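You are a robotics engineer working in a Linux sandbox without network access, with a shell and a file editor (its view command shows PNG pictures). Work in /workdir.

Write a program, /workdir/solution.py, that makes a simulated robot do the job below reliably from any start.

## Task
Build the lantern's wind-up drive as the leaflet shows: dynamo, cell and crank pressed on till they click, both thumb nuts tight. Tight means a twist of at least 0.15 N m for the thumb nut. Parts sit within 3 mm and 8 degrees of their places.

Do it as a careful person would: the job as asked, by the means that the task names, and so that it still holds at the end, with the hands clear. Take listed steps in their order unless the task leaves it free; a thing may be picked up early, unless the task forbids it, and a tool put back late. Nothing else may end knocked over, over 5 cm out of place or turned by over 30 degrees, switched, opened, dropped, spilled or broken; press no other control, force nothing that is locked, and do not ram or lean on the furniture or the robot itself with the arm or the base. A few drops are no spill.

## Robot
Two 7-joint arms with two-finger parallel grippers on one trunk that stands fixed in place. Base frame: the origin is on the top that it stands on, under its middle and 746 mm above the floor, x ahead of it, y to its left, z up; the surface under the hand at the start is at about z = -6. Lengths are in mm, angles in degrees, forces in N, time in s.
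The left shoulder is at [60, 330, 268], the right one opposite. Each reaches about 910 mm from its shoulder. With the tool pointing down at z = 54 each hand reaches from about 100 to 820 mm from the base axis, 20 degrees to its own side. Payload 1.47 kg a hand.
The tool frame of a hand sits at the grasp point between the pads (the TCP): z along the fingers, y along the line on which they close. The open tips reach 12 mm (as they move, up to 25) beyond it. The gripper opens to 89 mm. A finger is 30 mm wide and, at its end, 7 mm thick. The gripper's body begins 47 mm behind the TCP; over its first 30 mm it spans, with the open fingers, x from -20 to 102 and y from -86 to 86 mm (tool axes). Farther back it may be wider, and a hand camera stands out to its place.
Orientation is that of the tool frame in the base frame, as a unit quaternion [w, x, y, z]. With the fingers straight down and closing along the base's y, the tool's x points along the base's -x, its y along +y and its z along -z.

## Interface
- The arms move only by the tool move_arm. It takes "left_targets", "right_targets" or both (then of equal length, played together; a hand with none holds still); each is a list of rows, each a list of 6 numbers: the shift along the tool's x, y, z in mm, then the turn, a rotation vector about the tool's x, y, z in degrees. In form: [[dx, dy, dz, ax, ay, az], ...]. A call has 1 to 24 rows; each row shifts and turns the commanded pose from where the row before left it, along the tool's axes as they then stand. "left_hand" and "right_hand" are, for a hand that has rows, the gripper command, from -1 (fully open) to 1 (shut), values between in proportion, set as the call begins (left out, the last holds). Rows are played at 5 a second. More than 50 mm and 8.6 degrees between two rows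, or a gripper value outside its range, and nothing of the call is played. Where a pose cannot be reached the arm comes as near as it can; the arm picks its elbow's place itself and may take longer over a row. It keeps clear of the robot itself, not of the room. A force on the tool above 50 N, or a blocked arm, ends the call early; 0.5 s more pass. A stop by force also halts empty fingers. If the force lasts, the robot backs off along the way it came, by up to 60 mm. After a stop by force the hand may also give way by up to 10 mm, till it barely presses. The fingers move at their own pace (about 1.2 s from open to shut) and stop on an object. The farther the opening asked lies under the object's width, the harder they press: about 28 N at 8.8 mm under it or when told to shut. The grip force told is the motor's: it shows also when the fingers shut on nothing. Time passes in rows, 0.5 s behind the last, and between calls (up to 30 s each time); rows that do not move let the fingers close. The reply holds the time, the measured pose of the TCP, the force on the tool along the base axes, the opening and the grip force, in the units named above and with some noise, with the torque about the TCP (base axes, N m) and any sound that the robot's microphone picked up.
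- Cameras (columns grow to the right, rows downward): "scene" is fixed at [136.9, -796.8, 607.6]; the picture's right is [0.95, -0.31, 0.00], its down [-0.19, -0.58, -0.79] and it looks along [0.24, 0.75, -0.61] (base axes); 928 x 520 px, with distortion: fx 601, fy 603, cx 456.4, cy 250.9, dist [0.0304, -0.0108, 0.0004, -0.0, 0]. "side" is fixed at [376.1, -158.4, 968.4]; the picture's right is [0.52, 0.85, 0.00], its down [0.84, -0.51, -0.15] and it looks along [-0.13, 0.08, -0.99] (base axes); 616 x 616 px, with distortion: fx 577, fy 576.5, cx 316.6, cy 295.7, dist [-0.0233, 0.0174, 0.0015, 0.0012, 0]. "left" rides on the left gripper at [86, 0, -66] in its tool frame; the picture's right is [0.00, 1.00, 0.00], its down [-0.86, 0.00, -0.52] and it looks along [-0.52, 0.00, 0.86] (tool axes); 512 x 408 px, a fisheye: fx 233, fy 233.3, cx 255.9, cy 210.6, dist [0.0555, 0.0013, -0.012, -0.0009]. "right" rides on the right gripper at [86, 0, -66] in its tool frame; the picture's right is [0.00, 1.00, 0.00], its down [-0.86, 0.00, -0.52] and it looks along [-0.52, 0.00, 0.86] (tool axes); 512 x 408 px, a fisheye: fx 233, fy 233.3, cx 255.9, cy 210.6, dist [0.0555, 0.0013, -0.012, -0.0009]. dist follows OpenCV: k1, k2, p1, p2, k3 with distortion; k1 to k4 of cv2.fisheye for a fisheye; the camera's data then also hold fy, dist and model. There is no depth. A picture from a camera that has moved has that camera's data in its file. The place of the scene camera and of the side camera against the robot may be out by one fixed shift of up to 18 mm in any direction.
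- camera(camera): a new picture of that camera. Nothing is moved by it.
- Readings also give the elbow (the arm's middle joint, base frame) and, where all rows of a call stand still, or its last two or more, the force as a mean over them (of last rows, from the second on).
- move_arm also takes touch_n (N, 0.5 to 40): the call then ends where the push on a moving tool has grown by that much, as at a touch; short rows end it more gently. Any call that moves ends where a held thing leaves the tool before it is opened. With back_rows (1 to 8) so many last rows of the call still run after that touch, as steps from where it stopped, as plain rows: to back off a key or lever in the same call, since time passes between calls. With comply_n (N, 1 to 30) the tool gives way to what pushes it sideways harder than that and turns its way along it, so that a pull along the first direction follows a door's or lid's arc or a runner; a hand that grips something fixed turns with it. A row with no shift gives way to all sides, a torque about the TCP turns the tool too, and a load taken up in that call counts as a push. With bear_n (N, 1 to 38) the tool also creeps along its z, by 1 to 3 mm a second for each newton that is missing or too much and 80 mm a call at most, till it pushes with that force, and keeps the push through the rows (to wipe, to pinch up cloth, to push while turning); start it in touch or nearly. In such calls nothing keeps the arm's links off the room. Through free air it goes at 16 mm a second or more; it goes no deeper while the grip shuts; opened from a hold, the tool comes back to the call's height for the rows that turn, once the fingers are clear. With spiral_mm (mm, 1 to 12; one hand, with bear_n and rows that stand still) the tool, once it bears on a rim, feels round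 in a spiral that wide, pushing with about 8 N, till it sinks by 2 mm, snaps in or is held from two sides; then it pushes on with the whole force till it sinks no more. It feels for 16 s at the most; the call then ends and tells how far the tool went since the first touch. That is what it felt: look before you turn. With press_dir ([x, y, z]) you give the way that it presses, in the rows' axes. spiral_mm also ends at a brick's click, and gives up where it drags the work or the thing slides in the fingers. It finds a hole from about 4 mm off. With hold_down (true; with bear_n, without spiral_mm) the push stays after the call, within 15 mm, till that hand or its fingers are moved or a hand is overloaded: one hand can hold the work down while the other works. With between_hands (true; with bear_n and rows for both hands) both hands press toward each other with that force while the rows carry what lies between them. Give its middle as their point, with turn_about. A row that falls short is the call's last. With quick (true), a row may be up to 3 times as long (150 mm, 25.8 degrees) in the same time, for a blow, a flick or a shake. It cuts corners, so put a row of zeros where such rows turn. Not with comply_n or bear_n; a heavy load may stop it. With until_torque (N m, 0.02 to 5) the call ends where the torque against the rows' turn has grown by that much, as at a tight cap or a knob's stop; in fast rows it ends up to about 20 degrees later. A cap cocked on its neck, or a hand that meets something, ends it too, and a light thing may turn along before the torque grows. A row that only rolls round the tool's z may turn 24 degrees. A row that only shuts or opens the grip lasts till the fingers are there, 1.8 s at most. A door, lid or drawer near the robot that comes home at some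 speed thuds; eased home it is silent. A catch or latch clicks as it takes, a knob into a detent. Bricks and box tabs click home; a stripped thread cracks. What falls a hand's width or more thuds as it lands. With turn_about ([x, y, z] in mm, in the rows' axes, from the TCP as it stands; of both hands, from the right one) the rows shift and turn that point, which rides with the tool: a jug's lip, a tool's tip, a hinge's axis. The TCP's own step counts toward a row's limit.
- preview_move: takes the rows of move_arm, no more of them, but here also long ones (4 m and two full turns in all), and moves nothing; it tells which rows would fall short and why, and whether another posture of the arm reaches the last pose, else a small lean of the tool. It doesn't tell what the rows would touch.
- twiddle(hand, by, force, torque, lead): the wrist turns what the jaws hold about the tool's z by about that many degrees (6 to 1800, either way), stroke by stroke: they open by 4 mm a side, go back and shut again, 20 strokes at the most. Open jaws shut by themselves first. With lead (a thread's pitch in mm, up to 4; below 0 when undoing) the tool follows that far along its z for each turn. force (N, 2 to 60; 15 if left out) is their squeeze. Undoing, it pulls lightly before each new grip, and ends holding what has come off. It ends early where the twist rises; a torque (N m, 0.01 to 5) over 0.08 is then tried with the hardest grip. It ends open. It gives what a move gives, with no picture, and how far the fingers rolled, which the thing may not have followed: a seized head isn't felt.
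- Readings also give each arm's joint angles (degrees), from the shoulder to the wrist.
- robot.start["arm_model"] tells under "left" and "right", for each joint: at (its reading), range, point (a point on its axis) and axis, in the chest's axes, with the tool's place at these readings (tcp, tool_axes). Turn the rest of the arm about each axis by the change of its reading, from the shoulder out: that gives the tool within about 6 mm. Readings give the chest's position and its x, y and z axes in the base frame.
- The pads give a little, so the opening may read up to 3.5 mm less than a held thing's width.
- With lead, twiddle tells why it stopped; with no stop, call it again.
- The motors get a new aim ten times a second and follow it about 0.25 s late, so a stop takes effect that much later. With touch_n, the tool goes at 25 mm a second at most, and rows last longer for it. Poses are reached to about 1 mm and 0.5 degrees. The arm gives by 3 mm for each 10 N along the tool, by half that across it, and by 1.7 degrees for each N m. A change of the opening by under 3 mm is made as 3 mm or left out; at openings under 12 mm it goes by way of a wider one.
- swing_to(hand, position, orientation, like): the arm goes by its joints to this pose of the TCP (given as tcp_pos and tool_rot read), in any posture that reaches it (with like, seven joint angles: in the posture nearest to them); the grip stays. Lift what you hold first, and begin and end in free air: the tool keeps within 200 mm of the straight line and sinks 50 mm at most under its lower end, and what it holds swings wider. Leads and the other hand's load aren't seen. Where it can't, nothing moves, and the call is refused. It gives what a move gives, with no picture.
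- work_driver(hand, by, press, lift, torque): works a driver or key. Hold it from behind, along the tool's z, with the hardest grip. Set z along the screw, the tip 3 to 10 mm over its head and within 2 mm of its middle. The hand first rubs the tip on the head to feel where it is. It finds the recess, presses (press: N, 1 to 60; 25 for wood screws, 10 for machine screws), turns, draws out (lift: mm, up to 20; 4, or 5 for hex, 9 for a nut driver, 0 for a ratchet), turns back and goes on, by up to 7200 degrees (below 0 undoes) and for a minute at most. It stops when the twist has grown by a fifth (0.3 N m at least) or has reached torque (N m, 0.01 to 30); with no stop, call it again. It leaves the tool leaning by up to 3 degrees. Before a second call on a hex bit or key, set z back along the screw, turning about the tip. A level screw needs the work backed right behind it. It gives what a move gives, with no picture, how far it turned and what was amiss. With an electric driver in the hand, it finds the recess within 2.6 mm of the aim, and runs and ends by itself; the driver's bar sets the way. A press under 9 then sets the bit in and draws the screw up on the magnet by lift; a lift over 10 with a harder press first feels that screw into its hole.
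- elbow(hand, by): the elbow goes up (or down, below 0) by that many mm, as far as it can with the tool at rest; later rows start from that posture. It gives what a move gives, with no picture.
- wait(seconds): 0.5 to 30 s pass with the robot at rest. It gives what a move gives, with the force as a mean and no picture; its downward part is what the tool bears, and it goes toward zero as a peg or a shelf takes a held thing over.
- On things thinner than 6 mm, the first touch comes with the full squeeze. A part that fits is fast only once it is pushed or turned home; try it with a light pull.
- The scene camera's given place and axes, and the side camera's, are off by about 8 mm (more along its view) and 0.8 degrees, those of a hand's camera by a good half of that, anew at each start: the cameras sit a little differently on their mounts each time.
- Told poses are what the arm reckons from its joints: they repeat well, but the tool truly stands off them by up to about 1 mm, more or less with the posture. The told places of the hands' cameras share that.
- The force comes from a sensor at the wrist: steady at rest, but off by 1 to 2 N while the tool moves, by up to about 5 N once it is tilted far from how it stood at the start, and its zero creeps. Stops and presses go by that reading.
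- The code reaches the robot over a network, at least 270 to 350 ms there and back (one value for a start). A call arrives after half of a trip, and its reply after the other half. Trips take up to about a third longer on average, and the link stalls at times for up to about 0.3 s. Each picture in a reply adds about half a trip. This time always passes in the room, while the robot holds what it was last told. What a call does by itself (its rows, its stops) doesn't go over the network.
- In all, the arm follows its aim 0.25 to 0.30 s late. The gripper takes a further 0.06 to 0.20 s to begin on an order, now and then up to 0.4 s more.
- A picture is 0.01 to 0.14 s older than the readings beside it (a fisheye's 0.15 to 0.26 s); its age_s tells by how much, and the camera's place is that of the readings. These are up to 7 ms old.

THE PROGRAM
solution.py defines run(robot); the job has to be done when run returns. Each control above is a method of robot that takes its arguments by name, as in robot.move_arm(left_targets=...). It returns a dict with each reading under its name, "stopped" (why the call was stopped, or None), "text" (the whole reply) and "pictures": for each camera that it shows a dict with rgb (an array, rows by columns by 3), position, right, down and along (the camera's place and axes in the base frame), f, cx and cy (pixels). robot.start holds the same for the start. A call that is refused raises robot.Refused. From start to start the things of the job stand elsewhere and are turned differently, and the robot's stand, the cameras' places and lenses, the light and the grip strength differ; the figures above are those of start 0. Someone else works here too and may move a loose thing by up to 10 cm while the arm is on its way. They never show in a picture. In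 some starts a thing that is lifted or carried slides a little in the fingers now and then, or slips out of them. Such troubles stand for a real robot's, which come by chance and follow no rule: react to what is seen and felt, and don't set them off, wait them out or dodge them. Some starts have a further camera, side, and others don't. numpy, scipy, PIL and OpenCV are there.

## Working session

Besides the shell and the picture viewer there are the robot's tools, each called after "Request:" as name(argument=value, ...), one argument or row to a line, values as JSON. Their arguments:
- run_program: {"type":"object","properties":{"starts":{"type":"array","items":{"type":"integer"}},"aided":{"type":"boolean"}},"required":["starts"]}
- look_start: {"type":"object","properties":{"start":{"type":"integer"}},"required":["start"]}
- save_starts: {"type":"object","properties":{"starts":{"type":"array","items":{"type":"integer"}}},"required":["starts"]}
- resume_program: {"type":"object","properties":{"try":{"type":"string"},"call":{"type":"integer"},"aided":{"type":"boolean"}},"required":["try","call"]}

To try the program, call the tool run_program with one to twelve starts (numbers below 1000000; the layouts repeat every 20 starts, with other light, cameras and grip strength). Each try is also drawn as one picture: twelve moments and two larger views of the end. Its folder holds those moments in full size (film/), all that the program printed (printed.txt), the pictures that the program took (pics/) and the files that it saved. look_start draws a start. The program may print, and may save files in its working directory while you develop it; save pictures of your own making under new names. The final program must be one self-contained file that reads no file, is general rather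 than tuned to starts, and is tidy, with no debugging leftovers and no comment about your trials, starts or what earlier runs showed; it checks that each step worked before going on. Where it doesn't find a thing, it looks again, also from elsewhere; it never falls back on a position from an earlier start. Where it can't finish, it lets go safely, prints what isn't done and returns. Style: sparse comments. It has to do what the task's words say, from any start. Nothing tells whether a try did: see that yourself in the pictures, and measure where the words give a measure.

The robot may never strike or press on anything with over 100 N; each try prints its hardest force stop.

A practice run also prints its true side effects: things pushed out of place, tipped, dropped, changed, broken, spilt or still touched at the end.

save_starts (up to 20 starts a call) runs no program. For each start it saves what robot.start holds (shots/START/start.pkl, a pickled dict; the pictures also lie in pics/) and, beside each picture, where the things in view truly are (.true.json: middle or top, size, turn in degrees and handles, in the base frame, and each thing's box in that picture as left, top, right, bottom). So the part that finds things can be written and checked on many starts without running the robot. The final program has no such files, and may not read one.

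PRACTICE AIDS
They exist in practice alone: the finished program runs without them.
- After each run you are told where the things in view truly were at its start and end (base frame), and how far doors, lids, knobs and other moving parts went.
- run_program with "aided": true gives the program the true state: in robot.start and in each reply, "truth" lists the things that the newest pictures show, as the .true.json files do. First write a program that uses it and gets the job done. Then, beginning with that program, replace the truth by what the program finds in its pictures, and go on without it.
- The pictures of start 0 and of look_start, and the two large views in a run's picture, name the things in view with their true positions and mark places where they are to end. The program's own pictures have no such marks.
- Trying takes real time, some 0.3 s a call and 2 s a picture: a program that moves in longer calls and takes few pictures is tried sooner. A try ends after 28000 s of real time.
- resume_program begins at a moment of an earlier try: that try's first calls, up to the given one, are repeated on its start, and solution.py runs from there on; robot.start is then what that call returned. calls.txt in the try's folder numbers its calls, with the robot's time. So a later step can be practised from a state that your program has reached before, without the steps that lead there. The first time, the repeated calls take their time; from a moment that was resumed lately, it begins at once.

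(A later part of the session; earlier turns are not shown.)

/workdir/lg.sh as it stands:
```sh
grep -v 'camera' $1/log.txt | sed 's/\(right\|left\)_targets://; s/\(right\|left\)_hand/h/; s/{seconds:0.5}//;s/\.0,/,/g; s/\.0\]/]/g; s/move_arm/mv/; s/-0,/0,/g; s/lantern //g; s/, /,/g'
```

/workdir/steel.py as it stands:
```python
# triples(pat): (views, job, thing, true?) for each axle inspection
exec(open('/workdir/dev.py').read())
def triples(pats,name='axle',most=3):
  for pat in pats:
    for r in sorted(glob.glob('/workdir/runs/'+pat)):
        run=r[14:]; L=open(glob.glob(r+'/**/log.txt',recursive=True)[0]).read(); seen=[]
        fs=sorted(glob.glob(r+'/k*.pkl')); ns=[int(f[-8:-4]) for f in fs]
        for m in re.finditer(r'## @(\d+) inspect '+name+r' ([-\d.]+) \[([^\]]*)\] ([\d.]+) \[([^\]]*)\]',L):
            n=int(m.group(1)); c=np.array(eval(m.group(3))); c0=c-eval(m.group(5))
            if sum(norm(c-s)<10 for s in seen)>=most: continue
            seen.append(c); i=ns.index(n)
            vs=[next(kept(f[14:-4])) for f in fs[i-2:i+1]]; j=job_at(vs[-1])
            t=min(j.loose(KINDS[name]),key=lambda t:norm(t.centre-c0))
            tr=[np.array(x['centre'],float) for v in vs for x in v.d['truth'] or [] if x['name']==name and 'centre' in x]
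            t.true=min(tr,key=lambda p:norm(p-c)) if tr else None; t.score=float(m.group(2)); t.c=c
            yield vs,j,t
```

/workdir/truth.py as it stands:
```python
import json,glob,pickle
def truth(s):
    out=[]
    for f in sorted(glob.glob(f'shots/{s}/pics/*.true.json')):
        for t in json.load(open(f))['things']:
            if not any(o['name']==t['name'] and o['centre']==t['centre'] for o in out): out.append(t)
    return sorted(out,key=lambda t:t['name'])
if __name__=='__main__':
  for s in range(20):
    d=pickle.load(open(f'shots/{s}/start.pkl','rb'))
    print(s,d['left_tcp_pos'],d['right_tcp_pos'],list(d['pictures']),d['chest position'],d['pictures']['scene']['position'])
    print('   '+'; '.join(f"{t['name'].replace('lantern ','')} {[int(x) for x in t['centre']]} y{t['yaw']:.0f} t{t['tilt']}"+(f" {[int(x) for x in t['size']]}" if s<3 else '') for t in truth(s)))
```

```bash
cd /workdir && cat src/i_job.py; cat dbg.py drop.py mk.sh
```

```text
# ---------------------------------------------------------------- the job

PITCH = 1.0
TIGHT, AMPLY_TIGHT = 0.165, 0.2
PATIENCE = 18
PROBES = [r * turn(Z, a)[:2, 0] for r, step in ((0, 360), (1.2, 60), (2.4, 30)) for a in range(0, 360, step)]


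class Load:
    """A thing in a hand: its pose in tool axes, the opening on it, and the stance it was picked in."""

    def __init__(self, thing, held, width, origin):
        self.thing, self.held, self.width, self.origin = thing, held, width, origin


class Job(Planner):
    def __init__(self, robot):
        super().__init__(robot)
        self.arm, self.done = self.arms["right"], []

    def offset(self, seat, T):
        return inv(self.frame @ seat.pose) @ T

    def take_stance(self, arm, stances, space):
        for stance in stances[:8]:
            with contextlib.suppress(NoWay):
                self.go(arm, stance.hover, space, stance.joints, [stance.tool])
                return stance
        raise NoWay(f"no free way for the {arm.name} arm")

    def pick(self, thing, plan):
        arm, kind, grasp = plan.arm, thing.kind, plan.grasp
        self.use(arm)
        self.open_to(arm, plan.pick.opening)
        self.take_stance(arm, [plan.pick], self.space())
        self.arm, view, solids, look = arm, self.snap(arm), self.solids(thing), look_of(kind, thing.pose)
        pose = fit_part([view], look, thing.pose, solids, (0.5, 0.5, 0.01, 0.01, 0.01, 0.3), (3, 2, 1.5))
        count, score = edge_score(view, look.shape, pose, solids, look.rough)
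        self.robot.note('plan', thing.kind.name, arm.name, plan.direct, [plan.grasp.cost, plan.pick.cost, plan.places[0].cost], 'lean', angle(plan.pick.tool[:3, 2], -Z), angle(plan.places[0].tool[:3, 2], -Z), 'left', angle((plan.places[0].tool @ inv(grasp.tool))[:3, 2], Z))  #dbg
        self.robot.note('pregrasp', kind.name, count, score, pose[:3, 3] - thing.pose[:3, 3])  #dbg
        if count > 25 and score < 0.15 * self.strictness:
            raise Unseen(f"the {kind.name} has moved")
        if count > 25:
            thing.pose = pose
        T = thing.pose @ grasp.tool
        arm.steer(shift(0, 0, plan.pick.rise - 8) @ T, touch_n=5) or arm.steer(T, touch_n=5)
        if not arm.is_at(T, 1.8):
            raise Trouble(f"something is in the way at the {kind.name}")
        arm.grip(0)
        if abs(arm.opening - grasp.width) > 3.5:
            arm.grip(plan.pick.opening)
            self.forget(thing)
            raise Trouble(f"the fingers missed the {kind.name}")
        held = inv(arm.pose) @ thing.pose
        point = apply(held, grasp.point)
        held = shift(0, -point[1], 0) @ about(point, align((held @ grasp.tool)[:3, 1], Y)) @ held
        arm.load = Load(thing, held, arm.opening, Stance(0, arm.pose, plan.pick.joints, plan.pick.opening, plan.pick.rise))
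        self.snap(arm)  #dbg

    def release(self, arm, stance):
        load, arm.load = arm.load, None
        load.thing.pose = arm.pose @ load.held
        arm.grip(stance.opening)
        arm.rise(stance.rise + 15)

    def set_down(self, arm, stances):
        stance = self.take_stance(arm, stances, self.space(arm.load.thing))
        arm.steer(shift(0, 0, 8) @ stance.tool, touch_n=4) or arm.steer(stance.tool, 1.2, touch_n=4)
        elsewhere = [other for other in stances if norm(other.tool[:3, 3] - stance.tool[:3, 3]) > 70]
        if elsewhere and not arm.is_at(stance.tool, 6):
            return self.set_down(arm, elsewhere)
        self.release(arm, stance)

    def insert(self, arm, seat, goal):
        """Lower the part onto its seat. Where it bears on a rim, lift it and try beside, the way the rim pushed."""
        def left():
            return self.offset(seat, arm.pose @ arm.load.held)[2, 3]

        def slides_on(to):
            if 1 < left() < seat.depth - 2.1 and seat.kind is not NUT:
                arm.rise(-left() - 1, 4.0, touch_n=5)
                where('down')  #dbg
            return left() < to

        def where(tag):  #dbg
            self.robot.note(tag, self.offset(seat, arm.pose @ arm.load.held)[:3, 3], rotvec(arm.pose @ inv(home)))  #dbg

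        home, entered = self.frame @ goal @ inv(arm.load.held), 2.5 if seat.kind is PLATE else min(seat.depth - 2.1, 8)
        free, untried, hints = arm.read("ft_force"), list(PROBES), []
        while len(hints) < 11:
            aside = untried.pop(np.argmin(norm(untried - np.mean(hints, 0)) + 0.8 * norm(untried)) if hints else 0)
            for up, step in ((left() - 1, 5), (seat.depth + 4.5, 2), (seat.depth + 2, 2), (seat.depth - 3.4, 1)):
                if up < left() - 0.5 and arm.steer(shift(*aside, up) @ home, step, touch_n=3.5):
                    break
            where('probe' if hints else 'entry')  #dbg
            if slides_on(1.5 if seat.depth > 12 else entered):
                return True
            hints.append(aside + 1.5 * unit((arm.push(8) - free)[:2]))
            where('push')  #dbg
            if slides_on(entered):
                return True
            arm.rise(max(seat.depth - left(), 0) + 4, 2.0)
        return False

    def mount(self, arm, seat, plan):
        thing = arm.load.thing
        stance = self.take_stance(arm, plan.places, self.space(thing))
        goal = seat.pose @ turn(Z, heading(self.offset(seat, stance.tool @ inv(plan.grasp.tool))[:, 0]))
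        self.sounds.clear()
        for _ in range(2):
            arm.rest()
            view = self.snap(arm)
            arm.load.held = fit_held(view, thing.kind, arm.load.held)
            thing.pose = view.tool @ arm.load.held
            self.track_frame([view])
            if self.insert(arm, seat, goal):
                break
            arm.follow([stance.hover], 5.0)
        else:
            raise Trouble(f"the {seat.kind.name} does not find its place")
        if thing.kind is NUT:
            self.screw(arm, 300)
        self.release(arm, stance)
        thing.seat = seat
        thing.pose = shift(0, 0, max(self.offset(seat, thing.pose)[2, 3], 0) * (seat.depth < 12)) @ self.frame @ goal
        self.check(arm, thing)

    def check(self, arm, thing):
        """Look at a part on its seat, from other sides too if it shows poorly; returns its height over the seat."""
        kind, views = thing.kind, []
        for enough in (0.24, 0.24, 0.2):
            views.append(self.look(arm, thing.centre, min(kind.radius, 45), views, at=thing) if views else self.snap(arm))
            self.track_frame(views)
            solids = self.solids(thing)
            pose = fit_part(views, kind, thing.pose, solids, (0.1, 0.1, 2, 0.1, 0.1, 3))
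            self.robot.note('seated', kind.name, len(views), mean_score(views, kind.shape, pose, solids, kind.rough), self.offset(thing.seat, pose)[:3, 3], heading(self.offset(thing.seat, pose)[:, 0]))  #dbg
            if mean_score(views, kind.shape, pose, solids, kind.rough) > enough * self.strictness:
                thing.pose = pose
                return self.offset(thing.seat, pose)[2, 3]
        thing.seat = None
        raise Unseen(f"the {kind.name} does not sit in its place")

    def stand_over(self, arm, point, opening, yaws=None):
        """Bring the upright finger tips 8 mm over the point; returns the pose with them at it."""
        self.open_to(arm, opening)
        space, stances = self.space(), []
        for yaw in range(0, 360, 20) if yaws is None else yaws:
            T = shift(point + tip_reach(opening) * Z) @ turn(Z, heading(self.frame[:, 0]) + yaw) @ DOWN
            strain, q = self.posture(arm, [shift(0, 0, 8) @ T], space)
            if q is not None:
                stances.append(Stance(strain + abs(q[6] - arm.joints[6]) / 200 + (abs(q[6]) > 120), T, q, opening, 8))
        return self.take_stance(arm, cheapest_first(stances), space).tool

    def clicked(self):
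        return [sound for sound in self.sounds if sound in ("snap", "click", "pop")][-1:] in (["snap"], ["click"])

    def press_home(self, arm, thing):
        home = self.frame @ thing.seat.pose
        left = max(thing.pose[2, 3] - home[2, 3], 0)
        T = shift(0, 0, -left) @ self.stand_over(arm, apply(home, (thing.kind.crown + left) * Z), 0)
        arm.steer(shift(0, 0, -2) @ T, 1.5, touch_n=3)
        for force in (16, 27, 38, 38):
            arm.push(force)
            self.robot.note('press', force, arm.pose[2, 3] - T[2, 3], self.sounds)  #dbg
            left = arm.pose[2, 3] - T[2, 3]
            if self.clicked() and left < 2:
                break
        thing.pose = placed(thing.pose, home[:3, 3] + max(left, 0) * Z)
        arm.rise(35)
        self.open_to(arm, 45)
        self.check(arm, thing)
        if abs(left) > 2.8 or not self.clicked():
            raise Trouble(f"the {thing.kind.name} has not clicked home")

    def square_crank(self, arm, thing):
        """Bring the knob into line with the frame between the closing fingers."""
        x, _, radius, _, top = CRANK.shape.cyls[1]
        T = self.stand_over(arm, apply(self.frame @ thing.seat.pose, [x, 0, top - 8]), 50, (0, 180))
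        if arm.steer(T, 2.0, touch_n=4):
            raise Trouble("something is in the way at the crank's knob")
        arm.grip(2 * radius + 1)
        arm.grip(45)
        arm.rise(35)
        thing.pose = self.frame @ thing.seat.pose
        self.check(arm, thing)

    def screw(self, arm, degrees):
        reply = arm.call("twiddle", hand=arm.name, by=degrees, force=15 if degrees > 0 else 40,
                         torque=0.06 if degrees > 0 else 0.4, lead=PITCH * float(np.sign(degrees)))
        arm.aim = arm.pose
        if arm.opening < NUT.width + 4:
            arm.grip(NUT.width + 10)
        return reply["stopped"]

    def wring(self, arm):
        """Roll the hard-gripped nut a little at a time; returns the twist that it withstood."""
        arm.rest()
        free, twists = arm.read("wrist_torque")[2], [0.0]
        arm.grip(0)
        while len(twists) < 8 and sorted(twists)[-2:][0] < AMPLY_TIGHT:
            arm.play([[0, 0, 0, 0, 0, 1.2]] * 3 + [STILL] * 3)
            twists.append(arm.read("wrist_torque")[2] - free)
        self.robot.note('twists', free, twists)  #dbg
        arm.grip(NUT.width + 10)
        arm.aim = arm.pose
        return sorted(twists)[-2]

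    def tighten(self, arm, thing):
        seat, opening, tips = thing.seat, NUT.width + 10, NUT.tips + 1

        def straddle():
            left = np.clip(self.offset(seat, thing.pose)[2, 3], 0, seat.depth)
            arm.steer(self.stand_over(arm, apply(self.frame @ seat.pose, (left + tips) * Z), opening), 2.0, touch_n=4)

        def look():
            left = self.offset(seat, arm.pose)[2, 3] - tips - tip_reach(opening)
            thing.pose = self.frame @ seat.pose @ shift(0, 0, max(left, 0))
            arm.rise(35)
            return self.check(arm, thing)

        for _ in range(4):
            straddle()
            stopped, gap = self.screw(arm, 1150), look()
            if stopped:
                break
        twist = 0.0
        for _ in range(2):
            if twist < AMPLY_TIGHT:
                straddle()
                twist, gap = max(twist, self.wring(arm)), min(gap, look())
        if twist < TIGHT:
            raise Trouble("a thumb nut is not tight")
        if gap > 3.5:
            straddle()
            self.screw(arm, -400)
            raise Trouble("a thumb nut has jammed on its stud")

    def advance(self, seat):
        """Bring a loose part onto the seat, or into a better position for that."""
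        def aside(thing):
            return norm(self.offset(seat, thing.pose)[:2, 3])

        if seat.kind in self.missing():
            self.search(seat.kind)
        thing = min(self.loose(seat.kind), key=lambda thing: (aside(thing) > 25, thing.tilt // 10))
        arms = self.arms_for(thing.centre)
        self.arm = next((plan.arm for plan in self.plans(thing, seat, arms)), arms[0])
        try:
            self.inspect(self.arm, thing)
        except NoWay:
            self.arm = self.other(self.arm)
            self.inspect(self.arm, thing)
        slack = (5, seat.depth + 3, 15) if seat.kind is NUT else (3, 3 if seat.depth > 12 else seat.depth - 1.5, 6)
        if np.less([aside(thing), abs(self.offset(seat, thing.pose)[2, 3]), thing.tilt], slack).all():
            thing.seat = seat
            return
        for plan in self.plans(thing, seat, [self.arm, self.other(self.arm)])[:8]:
            self.tried.append(plan.pick.tool)
            try:
                self.pick(thing, plan)
            except NoWay:
                self.robot.note('noway', plan.arm.name, plan.cost)  #dbg
                continue
            return self.mount(plan.arm, seat, plan) if plan.direct else self.set_down(plan.arm, plan.places)
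        raise Trouble(f"no way to take hold of the {thing.kind.name}")

    def empty_hand(self, arm):
        """Put back what the hand still holds, and lift it into free air."""
        load = arm.load
        if load:
            with contextlib.suppress(Trouble):
                arm.rest()
                self.back_off(arm, self.space(load.thing))
                self.set_down(arm, [load.origin])
        if arm.load:
            arm.load, load.thing.pose = None, arm.pose @ load.held
            self.lose(load.thing)
            if arm.opening > 0.6 * load.width:
                arm.rise(-arm.pose[2, 3], 4.0, touch_n=4)
                arm.grip(load.width + 10)
        self.back_off(arm, self.space())

    def fit(self, seat):
        moves = 0
        while not (thing := next((thing for thing in self.things if thing.seat is seat), None)):
            if (moves := moves + 1) > 6:
                raise Trouble(f"the {seat.kind.name} does not come upright")
            self.advance(seat)
        if seat.clicks:
            self.press_home(self.arm, thing)
        if seat.kind is CRANK:
            self.square_crank(self.arm, thing)
        if seat.kind is NUT:
            self.tighten(self.arm, thing)
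        thing.pose = self.frame @ seat.pose

    def persist(self, step, *args):
        """Carry out a step; after a mishap, clear the hands, look again and go on from there."""
        self.tried, self.strictness, patience = [], 1.0, PATIENCE
        while True:
            try:
                return step(*args)
            except Trouble as trouble:
                self.robot.note('TROUBLE', trouble)  #dbg
                patience -= trouble.weight
                if patience <= 0:
                    raise
                print(f"Trying again: {trouble}")
                self.strictness *= 0.85 if isinstance(trouble, Unseen) else 1
                self.recover(isinstance(trouble, NoWay))

    def recover(self, change_hands):
        for arm in self.arms.values() if self.frame is not None else ():
            with contextlib.suppress(Trouble):
                self.empty_hand(arm)
        if len(self.levels) == len(self.arms):
            self.arm = self.other(self.arm) if change_hands else self.arm
            with contextlib.suppress(Trouble):
                self.refind_frame(self.arm)

    def build(self):
        self.persist(self.survey)
        for seat in SEATS:
            self.persist(self.fit, seat)
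            self.done.append(seat)

    def stand_clear(self):
        for arm in (self.arm, self.other(self.arm)) if self.frame is not None else ():
            with contextlib.suppress(Trouble):
                self.empty_hand(arm)
                self.park(arm, self.space())


def run(robot):
    robot = Spy(robot)  #dbg
    job = Job(robot)
    try:
        job.build()
        print("Done: the drive is built, its three press fits have clicked and both nuts are tight.")
    except Trouble as trouble:
        left = ", ".join(seat.kind.name for seat in SEATS if seat not in job.done)
        print(f"Stopped because {trouble}. Not fitted: {left}.")
    finally:
        job.stand_clear()
        robot.close()  #dbg


import pickle, sys, time
CAP = 1400
class Spy:
    def __init__(s, robot, quiet=False):
        s.r = robot; s.start = robot.start; s.Refused = robot.Refused; s.n = 0; s.log = open('log.txt', 'w'); s.last = dict(robot.start)
    def __getattr__(s, name):
        def f(**a):
            s.n += 1
            if s.n == CAP: raise RuntimeError('call cap')
            try:
                r = getattr(s.r, name)(**a)
            except s.r.Refused as e:
                print(s.n, name, 'REFUSED', e, {k: np.round(v, 1).tolist() for k, v in a.items() if k in ('position', 'like')}, file=s.log, flush=True); raise
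            s.last.update(r)
            h = a.get('hand') or ('left' if 'left_targets' in a else 'right' if 'right_targets' in a else getattr(s, 'h', 'right') if 'h' in s.__dict__ else 'right')
            s.h = h
            opts = {k: (np.round(np.sum(v, 0), 1).tolist() if 'targets' in k else round(v, 2) if isinstance(v, float) else v) for k, v in a.items() if k not in ('position', 'like', 'orientation', 'hand', 'press_dir')}
            extra = [l for l in r['text'].split('\n') if not l.startswith(('left_', 'right_', 'chest', 'clock', 'left joints', 'right joints'))]
            st = f"t{r['clock']} p{r[h + '_tcp_pos']} F{r[h + '_ft_force']} M{r[h + '_wrist_torque']} o{r[h + '_opening']} g{r[h + '_finger_force']}" if h + '_tcp_pos' in r else ''
            if name == 'elbow' or name == 'move_arm' and ('reach' in r['text'] or len(a[h + '_targets']) > 8): st += f" q{np.round(r[h + '_joint angles']).astype(int).tolist()}"
            print(s.n, h[0], name, str(opts).replace("'", '').replace(' ', ''), st.replace(', ', ','), ' | '.join(extra).replace('the force on the tool changed by as much as was asked', 'TOUCH').split('; the commanded pose now lies')[0] + (' HEARD ' + str(r['heard']) if r.get('heard') else ''), file=s.log, flush=True)
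            return r
        return f
    def note(s, *a):
        def fmt(x):
            if isinstance(x, (float, np.floating)): return f'{x:.2f}'
            if isinstance(x, (list, tuple, np.ndarray)): return '[' + ','.join(map(fmt, x)) + ']'
            return str(x)
        print('##', f'@{s.n}', *map(fmt, a), file=s.log, flush=True)
    def keep(s, job, arm, pic):
        st = dict(n=s.n, hand=arm.name, pic=pic, tool=arm.pose, opening=arm.opening, fix=job.cameras[arm.name].fix, tint=job.cameras[arm.name].board_tint,
                  frame=job.frame, board=job.board, things=[(t.kind.name, t.pose, SEATS.index(t.seat) if t.seat else None) for t in job.things],
                  load=arm.load and (arm.load.thing.kind.name, arm.load.held), truth=s.last.get('truth'), by=sys._getframe(2).f_code.co_name + '_' + sys._getframe(3).f_code.co_name)
        pickle.dump(st, open(f'k{s.n:04d}.pkl', 'wb'))
    def close(s):
        print('calls', s.n, 'cpu', round(time.process_time()), 'clock', s.last['clock'])

_run = run
def run(robot):
    import traceback
    try: _run(robot)
    except Exception as e:
        open('log.txt', 'a').write('## CRASH ' + traceback.format_exc()); print('CRASH', repr(e))


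# dev only: lets go of each steel part once on its way, to practise the recovery
SEATS[:] = [s for s in SEATS if s.kind in (AXLE, PLATE)]
_reach, _dropped = Arm.reach, []
def reach(self, poses):
    if self.load and self.load.thing.pose[2, 2] > 0.99 and not hasattr(self.load.thing, 'found'):
        rng = np.random.default_rng(int(abs(self.pose[0, 3]) * 100))
        far = np.cumsum([0] + [norm(a[:3, 3] - b[:3, 3]) for a, b in zip(poses, poses[1:])])
        self.follow(poses[:max(1, int(np.searchsorted(far, rng.uniform(0.05, 0.9) * far[-2])))])
        self.grip(self.opening + 14); self.grip(0)
    return _reach(self, poses)
Arm.reach = reach
_identify = Scene.identify
def identify(self, views):
    n = len(self.things); _identify(self, views)
    for t in self.things[n:]: t.found = True
Scene.identify = identify
cd /workdir; cat src/[a-z]_*.py dbg.py > solution.py; python3 -m pyflakes solution.py 2>/dev/null; python3 -c "import solution"
```

```bash
cd /workdir; cat dev.py; cat idset.py idtest.py; cat ed.py
```

```text
import pickle,glob,time,sys,os
for _f in sorted(glob.glob('/workdir/src/[a-z]_*.py')):
    exec(compile(open(_f).read(),_f,'exec'))
from vis import save,tile,look_at
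RUNS=['005_start0','005_start2','005_start14','006_start4','006_start9','006_start13','006_start17','006_start18','006_start19']
def tool_of(r,h):
    T=shift(r[h+'_tcp_pos']); T[:3,:3]=Rot.from_quat(np.roll(r[h+'_tool_rot'],-1)).as_matrix(); return T
def load(run):
    cams={};out=[]
    for f in sorted(glob.glob(f'/workdir/runs/{run}/snap*.pkl')):
        d=pickle.load(open(f,'rb')); p,r=d[:2]; w=os.path.basename(f)[:-4].split('_'); h='left' if 'left' in w else 'right'
        cams.setdefault(h,Camera(p))
        v=View(p,cams[h],tool_of(r,h),r[h+'_opening']); v.hand=h; v.tag=w[-1]; v.n=int(w[0][4:]); v.pic=p; v.r=r
        v.truth,v.c=d[2:] if len(d)>2 else (None,None)
        out.append(v)
    return out
def overlay(v,shape,T,px=300,solids=(),zoom=1.25,step=1.5):
    P,_=shape.edges(apply(inv(T),v.eye),step); al=v.project(apply(T,P))
    _,uv,_=v.outline(shape,T,step,solids)
    c=(al.min(0)+al.max(0))/2; k=px/(np.ptp(al,axis=0).max()*zoom)
    A=np.array([[-k,0,px/2+k*c[0]],[0,-k,px/2+k*c[1]]]);im=cv2.warpAffine((255*(np.clip(v.img,0,255)/255)**0.75).astype(np.uint8),A,(px,px),flags=cv2.INTER_CUBIC)
    for q in uv@A[:,:2].T+A[:,2]:
        q=np.round(q).astype(int)
        if px>=300: cv2.circle(im,tuple(q),1,(0,255,255),-1)
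        elif 0<=q.min() and q.max()<px: im[q[1],q[0]]=(0,255,255)
    return im
np.set_printoptions(precision=2,suppress=True,linewidth=170)
def loadcal(run):
    vs=load(run); cf=f'/tmp/cal_{run}.pkl'
    if not os.path.exists(cf):
        o={}
        for h in HANDS:
            sv=[v for v in vs if v.hand==h and v.tag=='survey']; fv=[v for v in vs if v.hand==h and v.tag=='frame']
            F=calibrate(sv+fv,fit_frame(sv[1],next(spot_frame(sv[1])),reaches=(8,6,4,3,2,1.5),lift=10)); o[h]=(F,sv[0].camera.fix)
        pickle.dump(o,open(cf,'wb'))
    o=pickle.load(open(cf,'rb'))
    for v in vs: v.F,v.camera.fix=o[v.hand]
    for h in HANDS:
        v=[v for v in vs if v.hand==h][1]; balance(v,v.F)
    return vs
TAGS=dict(yellow=YELLOW,blue=BLUE,white=WHITE,dynamo=DYNAMO,cell=CELL,nut=NUT,crank=CRANK)
def groups(tags=TAGS,runs=RUNS):
    for r in runs:
        vs=[v for v in loadcal(r) if not (r=='005_start14' and v.n>=32)]
        for k,g in itertools.groupby([v for v in vs if v.tag in tags],lambda v:(v.tag,tuple(v.c))):
            yield r,k[0],list(g)
class Fake:
    Refused=Exception
    def __init__(s,n): s.start=pickle.load(open(f'/workdir/shots/{n}/start.pkl','rb'))
    def note(s,*a): print('##',*[np.round(x,2) if isinstance(x,(float,np.ndarray)) else x for x in a])
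KINDS={k.name:k for k in (YELLOW,BLUE,WHITE,DYNAMO,CELL,NUT,CRANK,AXLE,PLATE)}
def kept(pat,by=''):
    for f in sorted(glob.glob(f'/workdir/runs/{pat}.pkl')):
        d=pickle.load(open(f,'rb'))
        if by not in d['by']: continue
        c=Camera(d['pic']); c.fix=d['fix']; c.board_tint=d['tint']
        v=View(d['pic'],c,d['tool'],d['opening']); v.d=d; v.f=f[14:-4]
        yield v
def put(arm,T,q=None,op=None):
    q=arm.chain.posture(T) if q is None else arm.chain.solve(T,q)
    arm.readings.update({arm.name+'_tcp_pos':T[:3,3],arm.name+'_tool_rot':np.roll(Rot.from_matrix(T[:3,:3]).as_quat(),1),arm.name+'_joint angles':q}); arm.aim=T
    if op is not None: arm.readings[arm.name+'_opening']=op
def job_at(v):
    j=Job(Fake(int(v.f.split('start')[1].split('/')[0])%20)); d=v.d
    j.frame,j.board=d['frame'],d['board']; j.levels={h:j.board[2,3] for h in HANDS}
    for k,T,s in d['things']:
        t=Thing(KINDS[k],T); t.seat=None if s is None else SEATS[s]; j.things.append(t)
    put(j.arms[d['hand']],d['tool'],op=d['opening'])
    return j
TN={'storage cell':'cell','lantern crank':'crank'}
def truth_at(run,n):
    """last known true centres up to call n"""
    out={}
    for f in sorted(glob.glob(f'/workdir/runs/{run}/k*.pkl')):
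        if int(f[-8:-4])>n: break
        tr=pickle.load(open(f,'rb'))['truth'] or []
        for name in {t['name'] for t in tr}:
            new=[np.array(t['centre'],float) for t in tr if t['name']==name and 'centre' in t]
            k=TN.get(name,name); out[k]=new+(out.get(k,[])[:4] if k in('thumb nut','axle') else [])
    return out
exec(open('steel.py').read())
def searches():
  for r in sorted(glob.glob('/workdir/runs/013_*'))+['/workdir/runs/014_start'+s for s in ('20','25','34')]:
    L=open(glob.glob(r+'/**/log.txt',recursive=True)[0]).read()
    fs=sorted(glob.glob(r+'/k*.pkl')); ns=[int(f[-8:-4]) for f in fs]
    for m in list(re.finditer(r'TROUBLE the (?:axle slipped|fingers missed the axle'+('|axle is not' if 'start20' in r else '')+r').*?@(\d+) identify axle',L,re.S))[:1 if 'start20' in r else 3]:
        i=ns.index(int(m.group(1)))
        vs=[next(kept(f[14:-4])) for f in fs[i-2:i+1]]; j=job_at(vs[-1])
        tr={tuple(x['centre']) for v in vs for x in v.d['truth'] or [] if x['name']=='axle' and 'centre' in x}
        tr=[np.array(p,float) for p in tr or {'20':[[244,-34,39]],'25':[[297,-38,8]],'34':[[231,132,9],[276,-24,15]][:1+(i>60)]}.get(r[-2:],[])]
        j.things=[t for t in j.things if t.kind is not AXLE or t.seat or t.tilt<3 or any(norm(t.centre-p)<4 for p in tr)]
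        tr=[p for p in tr if all(norm(t.centre-p)>8 for t in j.things if t.kind is AXLE)]
        yield vs,j,tr
exec(open('idset.py').read())
for i,(vs,j,tr) in enumerate(searches()):
        if i%2!=int(sys.argv[1]) or not tr: continue
        o=[]; j.last_seen[AXLE]=tr[0]*[1,1,0]+[15,10,80]; t0=time.time()
        for sc,T in j.candidates(vs,AXLE):
            e=min(norm(p-apply(T,AXLE.middle)) for p in tr)
            o.append(('%s%.2f%s'%('S' if abs(T[2,2])>.98 else '',sc,'*' if e<4 else '(%d)'%e if e<25 else '')).replace('0.','.') if sc>0.17 or e<4 else '-')
        print(vs[-1].f[9:].replace('k0',''),' '.join(o),'%ds'%(time.time()-t0),flush=True)
import re
class F:
    def __init__(s,f): s.f='/workdir/src/'+f; s.s=open(s.f).read()
    def rep(s,a,b):
        assert s.s.count(a)==1,(s.s.count(a),a); s.s=s.s.replace(a,b); return s.save()
    def fn(s,name,new):
        """replace def/class `name` (any indent) by new text"""
        m=list(re.finditer(r'^( *)(def|class) '+name+r'\b',s.s,re.M)); assert len(m)==1,(name,len(m)); m=m[0]
        e=re.compile(r'\n+(?= {0,%d}[^ \n)])|\n*\Z'%len(m.group(1))).search(s.s,m.end())
        s.s=s.s[:m.start()]+new.strip('\n')+s.s[e.start():]
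        if not new.strip(): s.s=re.sub(r'\n{4,}(?= )','\n\n',re.sub(r'\n{4,}(?=\S)','\n\n\n',s.s))
        return s.save()
    def save(s): open(s.f,'w').write(s.s); return s
```

```bash
cd /workdir && cat cases.py plantest.py mc.py; cat dry.py; ls; ls runs 2>/dev/null | head -30
```

```text
# cases(pattern, text): (view, job, thing) at each distinct place where the log has that TROUBLE text
exec(open('/workdir/dev.py').read())
def cases(pat,text='no way to take hold of the'):
    for r in sorted(glob.glob('/workdir/runs/'+pat)):
        seen=[]; L=open(glob.glob(r+'/**/log.txt',recursive=True)[0]).read().split('\n'); last=None
        for l in L:
            m=re.match(r'## @(\d+) inspect ([a-z ]+) [-\d.]+ \[([^\]]*)\]',l)
            if m: last=(m.group(2),np.array(eval(m.group(3))))
            m=re.match(r'## @(\d+) TROUBLE '+text,l)
            if m and all(norm(last[1]-s)>8 for s in seen):
                seen.append(last[1]); n=int(m.group(1))
                fs=[f for f in sorted(glob.glob(r+'/k*.pkl')) if int(f[-8:-4])>n]
                if not fs: continue
                v=next(kept(fs[0][14:-4])); j=job_at(v)
                t=min(j.loose(KINDS[last[0]]),key=lambda t:norm(t.centre-last[1]))
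                yield v,j,t
exec(open('/workdir/dev.py').read())
from truth import truth
NAMES={'storage cell':CELL,'lantern crank':CRANK,**KINDS}
def setup(n,rng):
    j=Job(Fake(n)); tr=truth(n)
    f=[t for t in tr if 'frame' in t['name']][0]
    j.frame=j.board=shift(*f['centre'][:2],f['foot_top_z'][0])@turn(Z,f['yaw']); j.levels={h:j.frame[2,3] for h in HANDS}
    sp=j.space()
    for t in tr:
        k=NAMES.get(t['name'])
        if not k: continue
        c=np.array(t['centre'],float); best=None
        for a in (rng.permutation(np.arange(0,360,15)) if t['tilt']>3 else [0]):
            R=turn(Z,t['yaw']) if t['tilt']<=3 else turn(Z,a)@turn(X,t['tilt']) if k.round else turn(Z,t['yaw'])@turn(X,t['tilt']*(1 if a<180 else -1))
            T=shift(c)@R@shift(-k.middle)
            lift=next(u for u in np.arange(-8,15,.25) if sp.height(apply(T,k.points)+u*Z).min()>0)
            if best is None or abs(lift)<best[0]-0.5: best=(abs(lift),shift(0,0,lift)@T)
        j.things.append(Thing(k,best[1]))
    return j
def put(arm,T,q=None,op=None):
    q=arm.chain.posture(T) if q is None else arm.chain.solve(T,q)
    arm.readings.update({arm.name+'_tcp_pos':T[:3,3],arm.name+'_tool_rot':np.roll(Rot.from_matrix(T[:3,:3]).as_quat(),1),arm.name+'_joint angles':q}); arm.aim=T
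    if op is not None: arm.readings[arm.name+'_opening']=op
for n in map(int,sys.argv[1].split(',')):
    j=setup(n,np.random.default_rng(n+int(sys.argv[2]))); out=[]; t0=time.time()
    for seat in SEATS:
        th=min(j.loose(seat.kind),key=lambda t:t.tilt,default=None); s=seat.kind.name.split()[-1 if seat.kind in (NUT,PLATE) else 0][:3]
        if th is None: out.append(s+'?'); continue
        for it in range(4):
            ps=j.plans(th,seat,j.arms_for(th.centre))
            if not ps: s+=' NOPLAN'; j.things.remove(th); break
            p=ps[0]; arm=p.arm; put(arm,shift(300,np.sign(arm.shoulder[1])*150,200)@DOWN@turn(Z,30*np.sign(arm.shoulder[1])),op=p.pick.opening)
            r1=next(j.routes(arm,p.pick.hover,p.pick.joints,j.space()),None)
            put(arm,p.pick.tool,p.pick.joints,p.grasp.width); arm.load=Load(th,inv(p.grasp.tool),p.grasp.width,None)
            r2=next(j.routes(arm,p.places[0].hover,p.places[0].joints,j.space(th)),None); arm.load=None
            G=p.places[0].tool@inv(p.grasp.tool)
            if p.cost>4 or not p.direct: s+=f" {arm.name[0]}{'d' if p.direct else 'R'}{p.cost:.0f}({angle(p.pick.tool[:3,2],-Z):.0f},{angle(p.places[0].tool[:3,2],-Z):.0f},{angle(G[:3,2],Z):.0f})"
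            s+=' NOROUTE1'*(r1 is None)+' NOROUTE2'*(r2 is None)
            th.pose=G
            if p.direct: th.seat=seat; break
            if th.tilt<80:
                th.pose=placed(align(G[:3,2],Z)@G,[*G[:2,3],j.board[2,3]])
        if len(s)>3: out.append(s)
    print(n,'; '.join(out),f'{time.time()-t0:.0f}s',flush=True)
# random placements: is there a plan?
exec(open('/workdir/plantest.py').read().split("for n in map(int")[0])
def case(i):
    rng=np.random.default_rng(i)
    while True:
        j=setup(int(rng.integers(20)),rng); o=setup(int(rng.integers(20)),rng)
        c=[t for t in o.things if t.kind in PARTS[:8] and (apply(inv(o.board),t.centre)[1]<-170 or t.tilt>45)]
        t=c[rng.integers(len(c))]; T=j.board@shift(rng.uniform(-25,25)*(abs(apply(inv(o.board),t.centre)[0])<215),0,0)@inv(o.board)@t.pose; p=apply(T,t.kind.middle)
        th=j.loose(t.kind)[0]
        if norm(p[:2])<100 or min(norm(p[:2]-a.shoulder[:2]) for a in j.arms.values())<140 or j.space(th).tree.query(apply(T,t.kind.points))[0].min()<10: continue
        th.pose=T
        for seat in SEATS:
            if seat.kind is th.kind: return j,th,seat
            x=j.loose(seat.kind)[0]; x.seat=seat; x.pose=j.frame@seat.pose
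if __name__=='__main__' and len(sys.argv)>2:
  for i in range(int(sys.argv[1]),int(sys.argv[2])):
    j,th,seat=case(i); t0=time.time(); ps=j.plans(th,seat,j.arms_for(th.centre))
    print(i,th.kind.name.replace(' ','_'),f'{ps[0].cost:.0f}' if ps else 'NOPLAN',th.centre.round(),apply(inv(j.board),th.centre).round(),round(th.tilt),f'{time.time()-t0:.0f}s',flush=True)
# kinematic dry run with stubbed vision and random faults: only finds crashes
import sys
argv=sys.argv
src=open('/workdir/plantest.py').read().split("for n in map(int")[0]
exec(src)
n,seed,pf=int(argv[1]),int(argv[2]),float(argv[3]); rng=np.random.default_rng(seed)
j=setup(n,rng); R=j.robot; R.note=lambda *a: print(*a) if a[0]=='TROUBLE' else None; R.keep=lambda *a:None; R.width=0
rd=j.arms['left'].readings
def reply(**k): return dict(dict(text='every row is in reach',stopped=None),**k)
def move_arm(**a):
    h='left' if 'left_targets' in a else 'right'; arm=j.arms[h]; T=arm.pose; assert 0<len(a[h+'_targets'])<=24
    for r in a[h+'_targets']:
        assert norm(r[:3])<=50 and norm(r[3:])<=8.6,r
        T=T@shift(r[:3])@spin(r[3:]); q=arm.chain.solve(T,arm.joints)
        if q is None: print('OOR',arm.joints.round(),T[:3,3].round()); return reply(text='out of reach')
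        put(arm,T,q) if False else rd.update({h+'_tcp_pos':T[:3,3],h+'_tool_rot':np.roll(Rot.from_matrix(T[:3,:3]).as_quat(),1),h+'_joint angles':q})
        if 'touch_n' in a and (rng.random()<pf/8 or T[2,3]<5): return reply(stopped='touch')
    if h+'_hand' in a:
        o=FULL_OPEN*(1-a[h+'_hand'])/2; rd[h+'_opening']=max(o,R.width); R.width=0
    if arm.load and rng.random()<pf/3: rd[h+'_opening']=0
    if a[h+'_targets'][0][5]==1.2: rd[h+'_wrist_torque']=[0,0,rd[h+'_wrist_torque'][2]+0.1*(rng.random()>pf)]
    return reply(text='heard: snap' if a.get('bear_n',0)>20 and rng.random()>pf else '')
R.move_arm=move_arm; R.preview_move=lambda **a: reply(text='short' if rng.random()<pf else 'ok'); R.wait=R.elbow=lambda **a: reply(); R.twiddle=lambda **a: (move_arm(**{a['hand']+'_targets':[[0,0,a['by']/360,0,0,0]]}),reply())[1]
def camera(camera):
    p=dict(R.start['pictures'][camera]); C=j.arms[camera].pose@inv(tool_of(R.start,camera))@told_pose(p)
    p.update(position=C[:3,3],right=C[:3,0],down=C[:3,1],along=C[:3,2]); return dict(pictures={camera:p})
R.camera=camera
def fit_part(v,k,T,*a,**kw): return T
def edge_score(*a): return 100,0.5*(rng.random()>pf/3)
def find_level(v,s,T,*a,**k): return 0.5*(rng.random()>pf/3),T
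def match_outline(v,k,T,*a): return 0.6,T
def fit_held(v,k,h,*a): return h
def capped(v,T): return T
def spot_frame(v): return []
home={id(t):(t.kind,t.pose) for t in j.things}; keepalive=list(j.things)
def match_part(views,kind,centre,*a): return 1.0*(rng.random()>pf/3),min((t for t in j.things if t.kind is kind),key=lambda t:norm(t.centre-centre)).pose
def identify(views,*a):
    for t in keepalive:
        if t not in j.things: t.pose=home[id(t)][1]; t.seat=None; j.things.append(t)
j.identify=identify; j.survey=lambda:None
pk=j.pick
def pick(t,p): R.width=0; old=p.arm.grip; p.arm.grip=lambda o:(setattr(R,'width',p.grasp.width*(o==0)),old(o)); 
def pick(t,p):
    old=p.arm.grip; p.arm.grip=lambda o:(setattr(R,'width',p.grasp.width*(o==0)),old(o))
    try: return pk(t,p)
    finally: del p.arm.grip
j.pick=pick
t0=time.time()
try: j.build(); print('done')
except Trouble as t: print('stopped',t)
j.stand_clear(); print(len(j.done),round(time.time()-t0))
ba.py
base.py
bench.py
cases.py
dbg.py
dev.py
drop.py
dry.py
ed.py
exp1.py
exp2.py
exp3.py
exp4.py
fitdims.py
idset.py
idtest.py
ins.py
lg.sh
mc.py
mk.sh
nt.sh
pics
plantest.py
rodtest.py
runs
seg.sh
shots
show.py
solution.py
src
src_v1
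src_v2
src_v3
src_v3b
src_v4
start0
steel.py
t1.py
tb.sh
tr.py
truth.py
vis.py
002_start0
003_start0
004_start0
005_start0
005_start14
005_start2
006_start13
006_start17
006_start18
006_start19
006_start4
006_start9
007_start0
007_start18
007_start3
007_start9
008_start0
008_start1
008_start2
009_start3
010_start0
010_start1
010_start13
010_start14
010_start2
010_start3
010_start4
010_start5
011_start0
011_start1
```

```bash
cd /workdir && grep -B6 -A2 "## .* level" $(find runs/014_start23 -name log.txt) | cut -c1-260; cat seg.sh nt.sh; cat steel.py | head -30
```

```text
32 l move_arm {left_targets:[0.0,0.0,0.0,0.0,0.0,0.0],left_hand:1.0} t48.9 p[191.4,19.0,229.8] F[0.4,0.1,-0.1] M[-0.01,0.06,-0.01] o0.0 g17.5 head pan, tilt: [1.5, 60.7]
33 l preview_move {left_targets:[115.9,8.9,162.7,-0.2,-0.3,-210.3]}  every row is in reach
34 l move_arm {left_targets:[82.3,-38.6,62.5,-0.1,-0.2,-111.4]} t54.1 p[264.8,-54.2,168.5] F[0.3,-0.1,0.4] M[0.01,0.05,-0.01] o0.0 g17.8 q[62,-2,0,130,0,52,51] head pan, tilt: [1.5, 60.7]
35 l move_arm {left_targets:[31.2,66.2,130.2,-0.0,-0.1,-98.9]} t58.7 p[332.8,-95.7,37.8] F[0.2,0.1,0.2] M[-0.01,0.04,0.0] o0.0 g17.7 q[67,24,-10,120,7,36,140] head pan, tilt: [1.5, 60.7]
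36 l move_arm {touch_n:3,left_targets:[0.0,0.0,12.0,0.0,0.0,0.0]} t63.3 p[332.7,-95.2,29.4] F[0.3,-0.1,0.3] M[0.03,0.05,0.0] o0.0 g18.1 q[66,25,-9,120,7,35,140] head pan, tilt: [1.5, 60.7] | stopped in row 18 (left hand): TOUCH
37 l wait {seconds:0.5} t64.7 p[332.7,-95.2,29.4] F[0.4,0.0,0.3] M[0.01,0.07,0.0] o0.0 g18.0 head pan, tilt: [1.5, 60.7]
## @37 level left True -1.08
38 l move_arm {left_targets:[-0.0,-0.1,-40.0,0.0,0.0,0.0]} t66.4 p[332.4,-94.9,69.3] F[0.2,0.1,0.1] M[-0.02,0.04,0.0] o0.0 g17.7 head pan, tilt: [1.5, 60.7]
39 l preview_move {left_targets:[168.6,-266.4,-231.5,-0.0,0.0,132.6]}  every row is in reach
--
72 r move_arm {right_targets:[0.0,0.0,0.0,0.0,0.0,0.0],right_hand:1.0} t119.0 p[243.4,-142.4,231.0] F[0.2,0.0,0.0] M[0.01,0.04,-0.01] o0.0 g22.5 head pan, tilt: [1.5, 60.7]
73 r preview_move {right_targets:[46.2,29.8,162.7,0.1,-0.0,240.1]}  every row is in reach
74 r move_arm {right_targets:[27.3,45.9,72.0,0.1,0.0,126.1]} t124.8 p[297.5,-108.2,158.6] F[0.1,-0.1,0.0] M[0.02,0.02,-0.01] o0.0 g22.9 q[32,-23,11,151,5,52,17] head pan, tilt: [1.5, 60.7]
75 r move_arm {right_targets:[22.8,-23.7,120.7,0.0,-0.0,114.0]} t129.9 p[331.8,-96.5,38.2] F[0.1,0.1,0.3] M[-0.01,0.0,-0.01] o0.0 g23.0 q[12,2,28,152,-2,26,134] head pan, tilt: [1.5, 60.7]
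76 r move_arm {touch_n:3,right_targets:[0.0,0.0,12.0,0.0,0.0,0.0]} t134.2 p[331.9,-96.2,29.3] F[0.1,0.1,0.2] M[-0.01,0.02,-0.01] o0.0 g23.1 q[13,4,27,152,-5,25,136] head pan, tilt: [1.5, 60.7] | stopped in row 17 (right hand): TOUCH
77 r wait {seconds:0.5} t135.6 p[331.9,-96.2,29.4] F[0.1,0.4,0.2] M[-0.06,0.01,-0.01] o0.0 g22.1 head pan, tilt: [1.5, 60.7]
## @77 level right True -1.17
78 r move_arm {right_targets:[0.1,0.2,-40.0,0.0,0.0,0.0]} t137.3 p[331.0,-96.3,69.9] F[0.1,0.2,0.3] M[-0.04,0.01,-0.01] o0.0 g22.6 head pan, tilt: [1.5, 60.7]
## @78 board 0.52 [0.12,0.59,-0.00] -0.06
# seg.sh RUN from to
sh lg.sh runs/$1 | awk -v a=$2 -v b=$3 '{n=($1=="##")?substr($2,2)+0:$1+0} n>=a && n<=b' | grep -v 'every row is in reach' | sed 's/ M\[[^]]*\]//; s/ HEARD.*//; s/stopped in row \([0-9]*\) ([a-z]* hand):/r\1/' | cut -c1-${4:-230}
# notes only: nt.sh RUN from to
sh seg.sh $1 $2 $3 200 | grep '##\|REFUSED' | grep -v "${4:-pregrasp}" | sed 's/^## //; s/\(\.[0-9]\)0\b/\1/g' | tr '\n' ';'; echo
# triples(pat): (views, job, thing, true?) for each axle inspection
exec(open('/workdir/dev.py').read())
def triples(pats,name='axle',most=3):
  for pat in pats:
    for r in sorted(glob.glob('/workdir/runs/'+pat)):
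        run=r[14:]; L=open(glob.glob(r+'/**/log.txt',recursive=True)[0]).read(); seen=[]
        fs=sorted(glob.glob(r+'/k*.pkl')); ns=[int(f[-8:-4]) for f in fs]
        for m in re.finditer(r'## @(\d+) inspect '+name+r' ([-\d.]+) \[([^\]]*)\] ([\d.]+) \[([^\]]*)\]',L):
            n=int(m.group(1)); c=np.array(eval(m.group(3))); c0=c-eval(m.group(5))
            if sum(norm(c-s)<10 for s in seen)>=most: continue
            seen.append(c); i=ns.index(n)
            vs=[next(kept(f[14:-4])) for f in fs[i-2:i+1]]; j=job_at(vs[-1])
            t=min(j.loose(KINDS[name]),key=lambda t:norm(t.centre-c0))
            tr=[np.array(x['centre'],float) for v in vs for x in v.d['truth'] or [] if x['name']==name and 'centre' in x]
            t.true=min(tr,key=lambda p:norm(p-c)) if tr else None; t.score=float(m.group(2)); t.c=c
            yield vs,j,t
```

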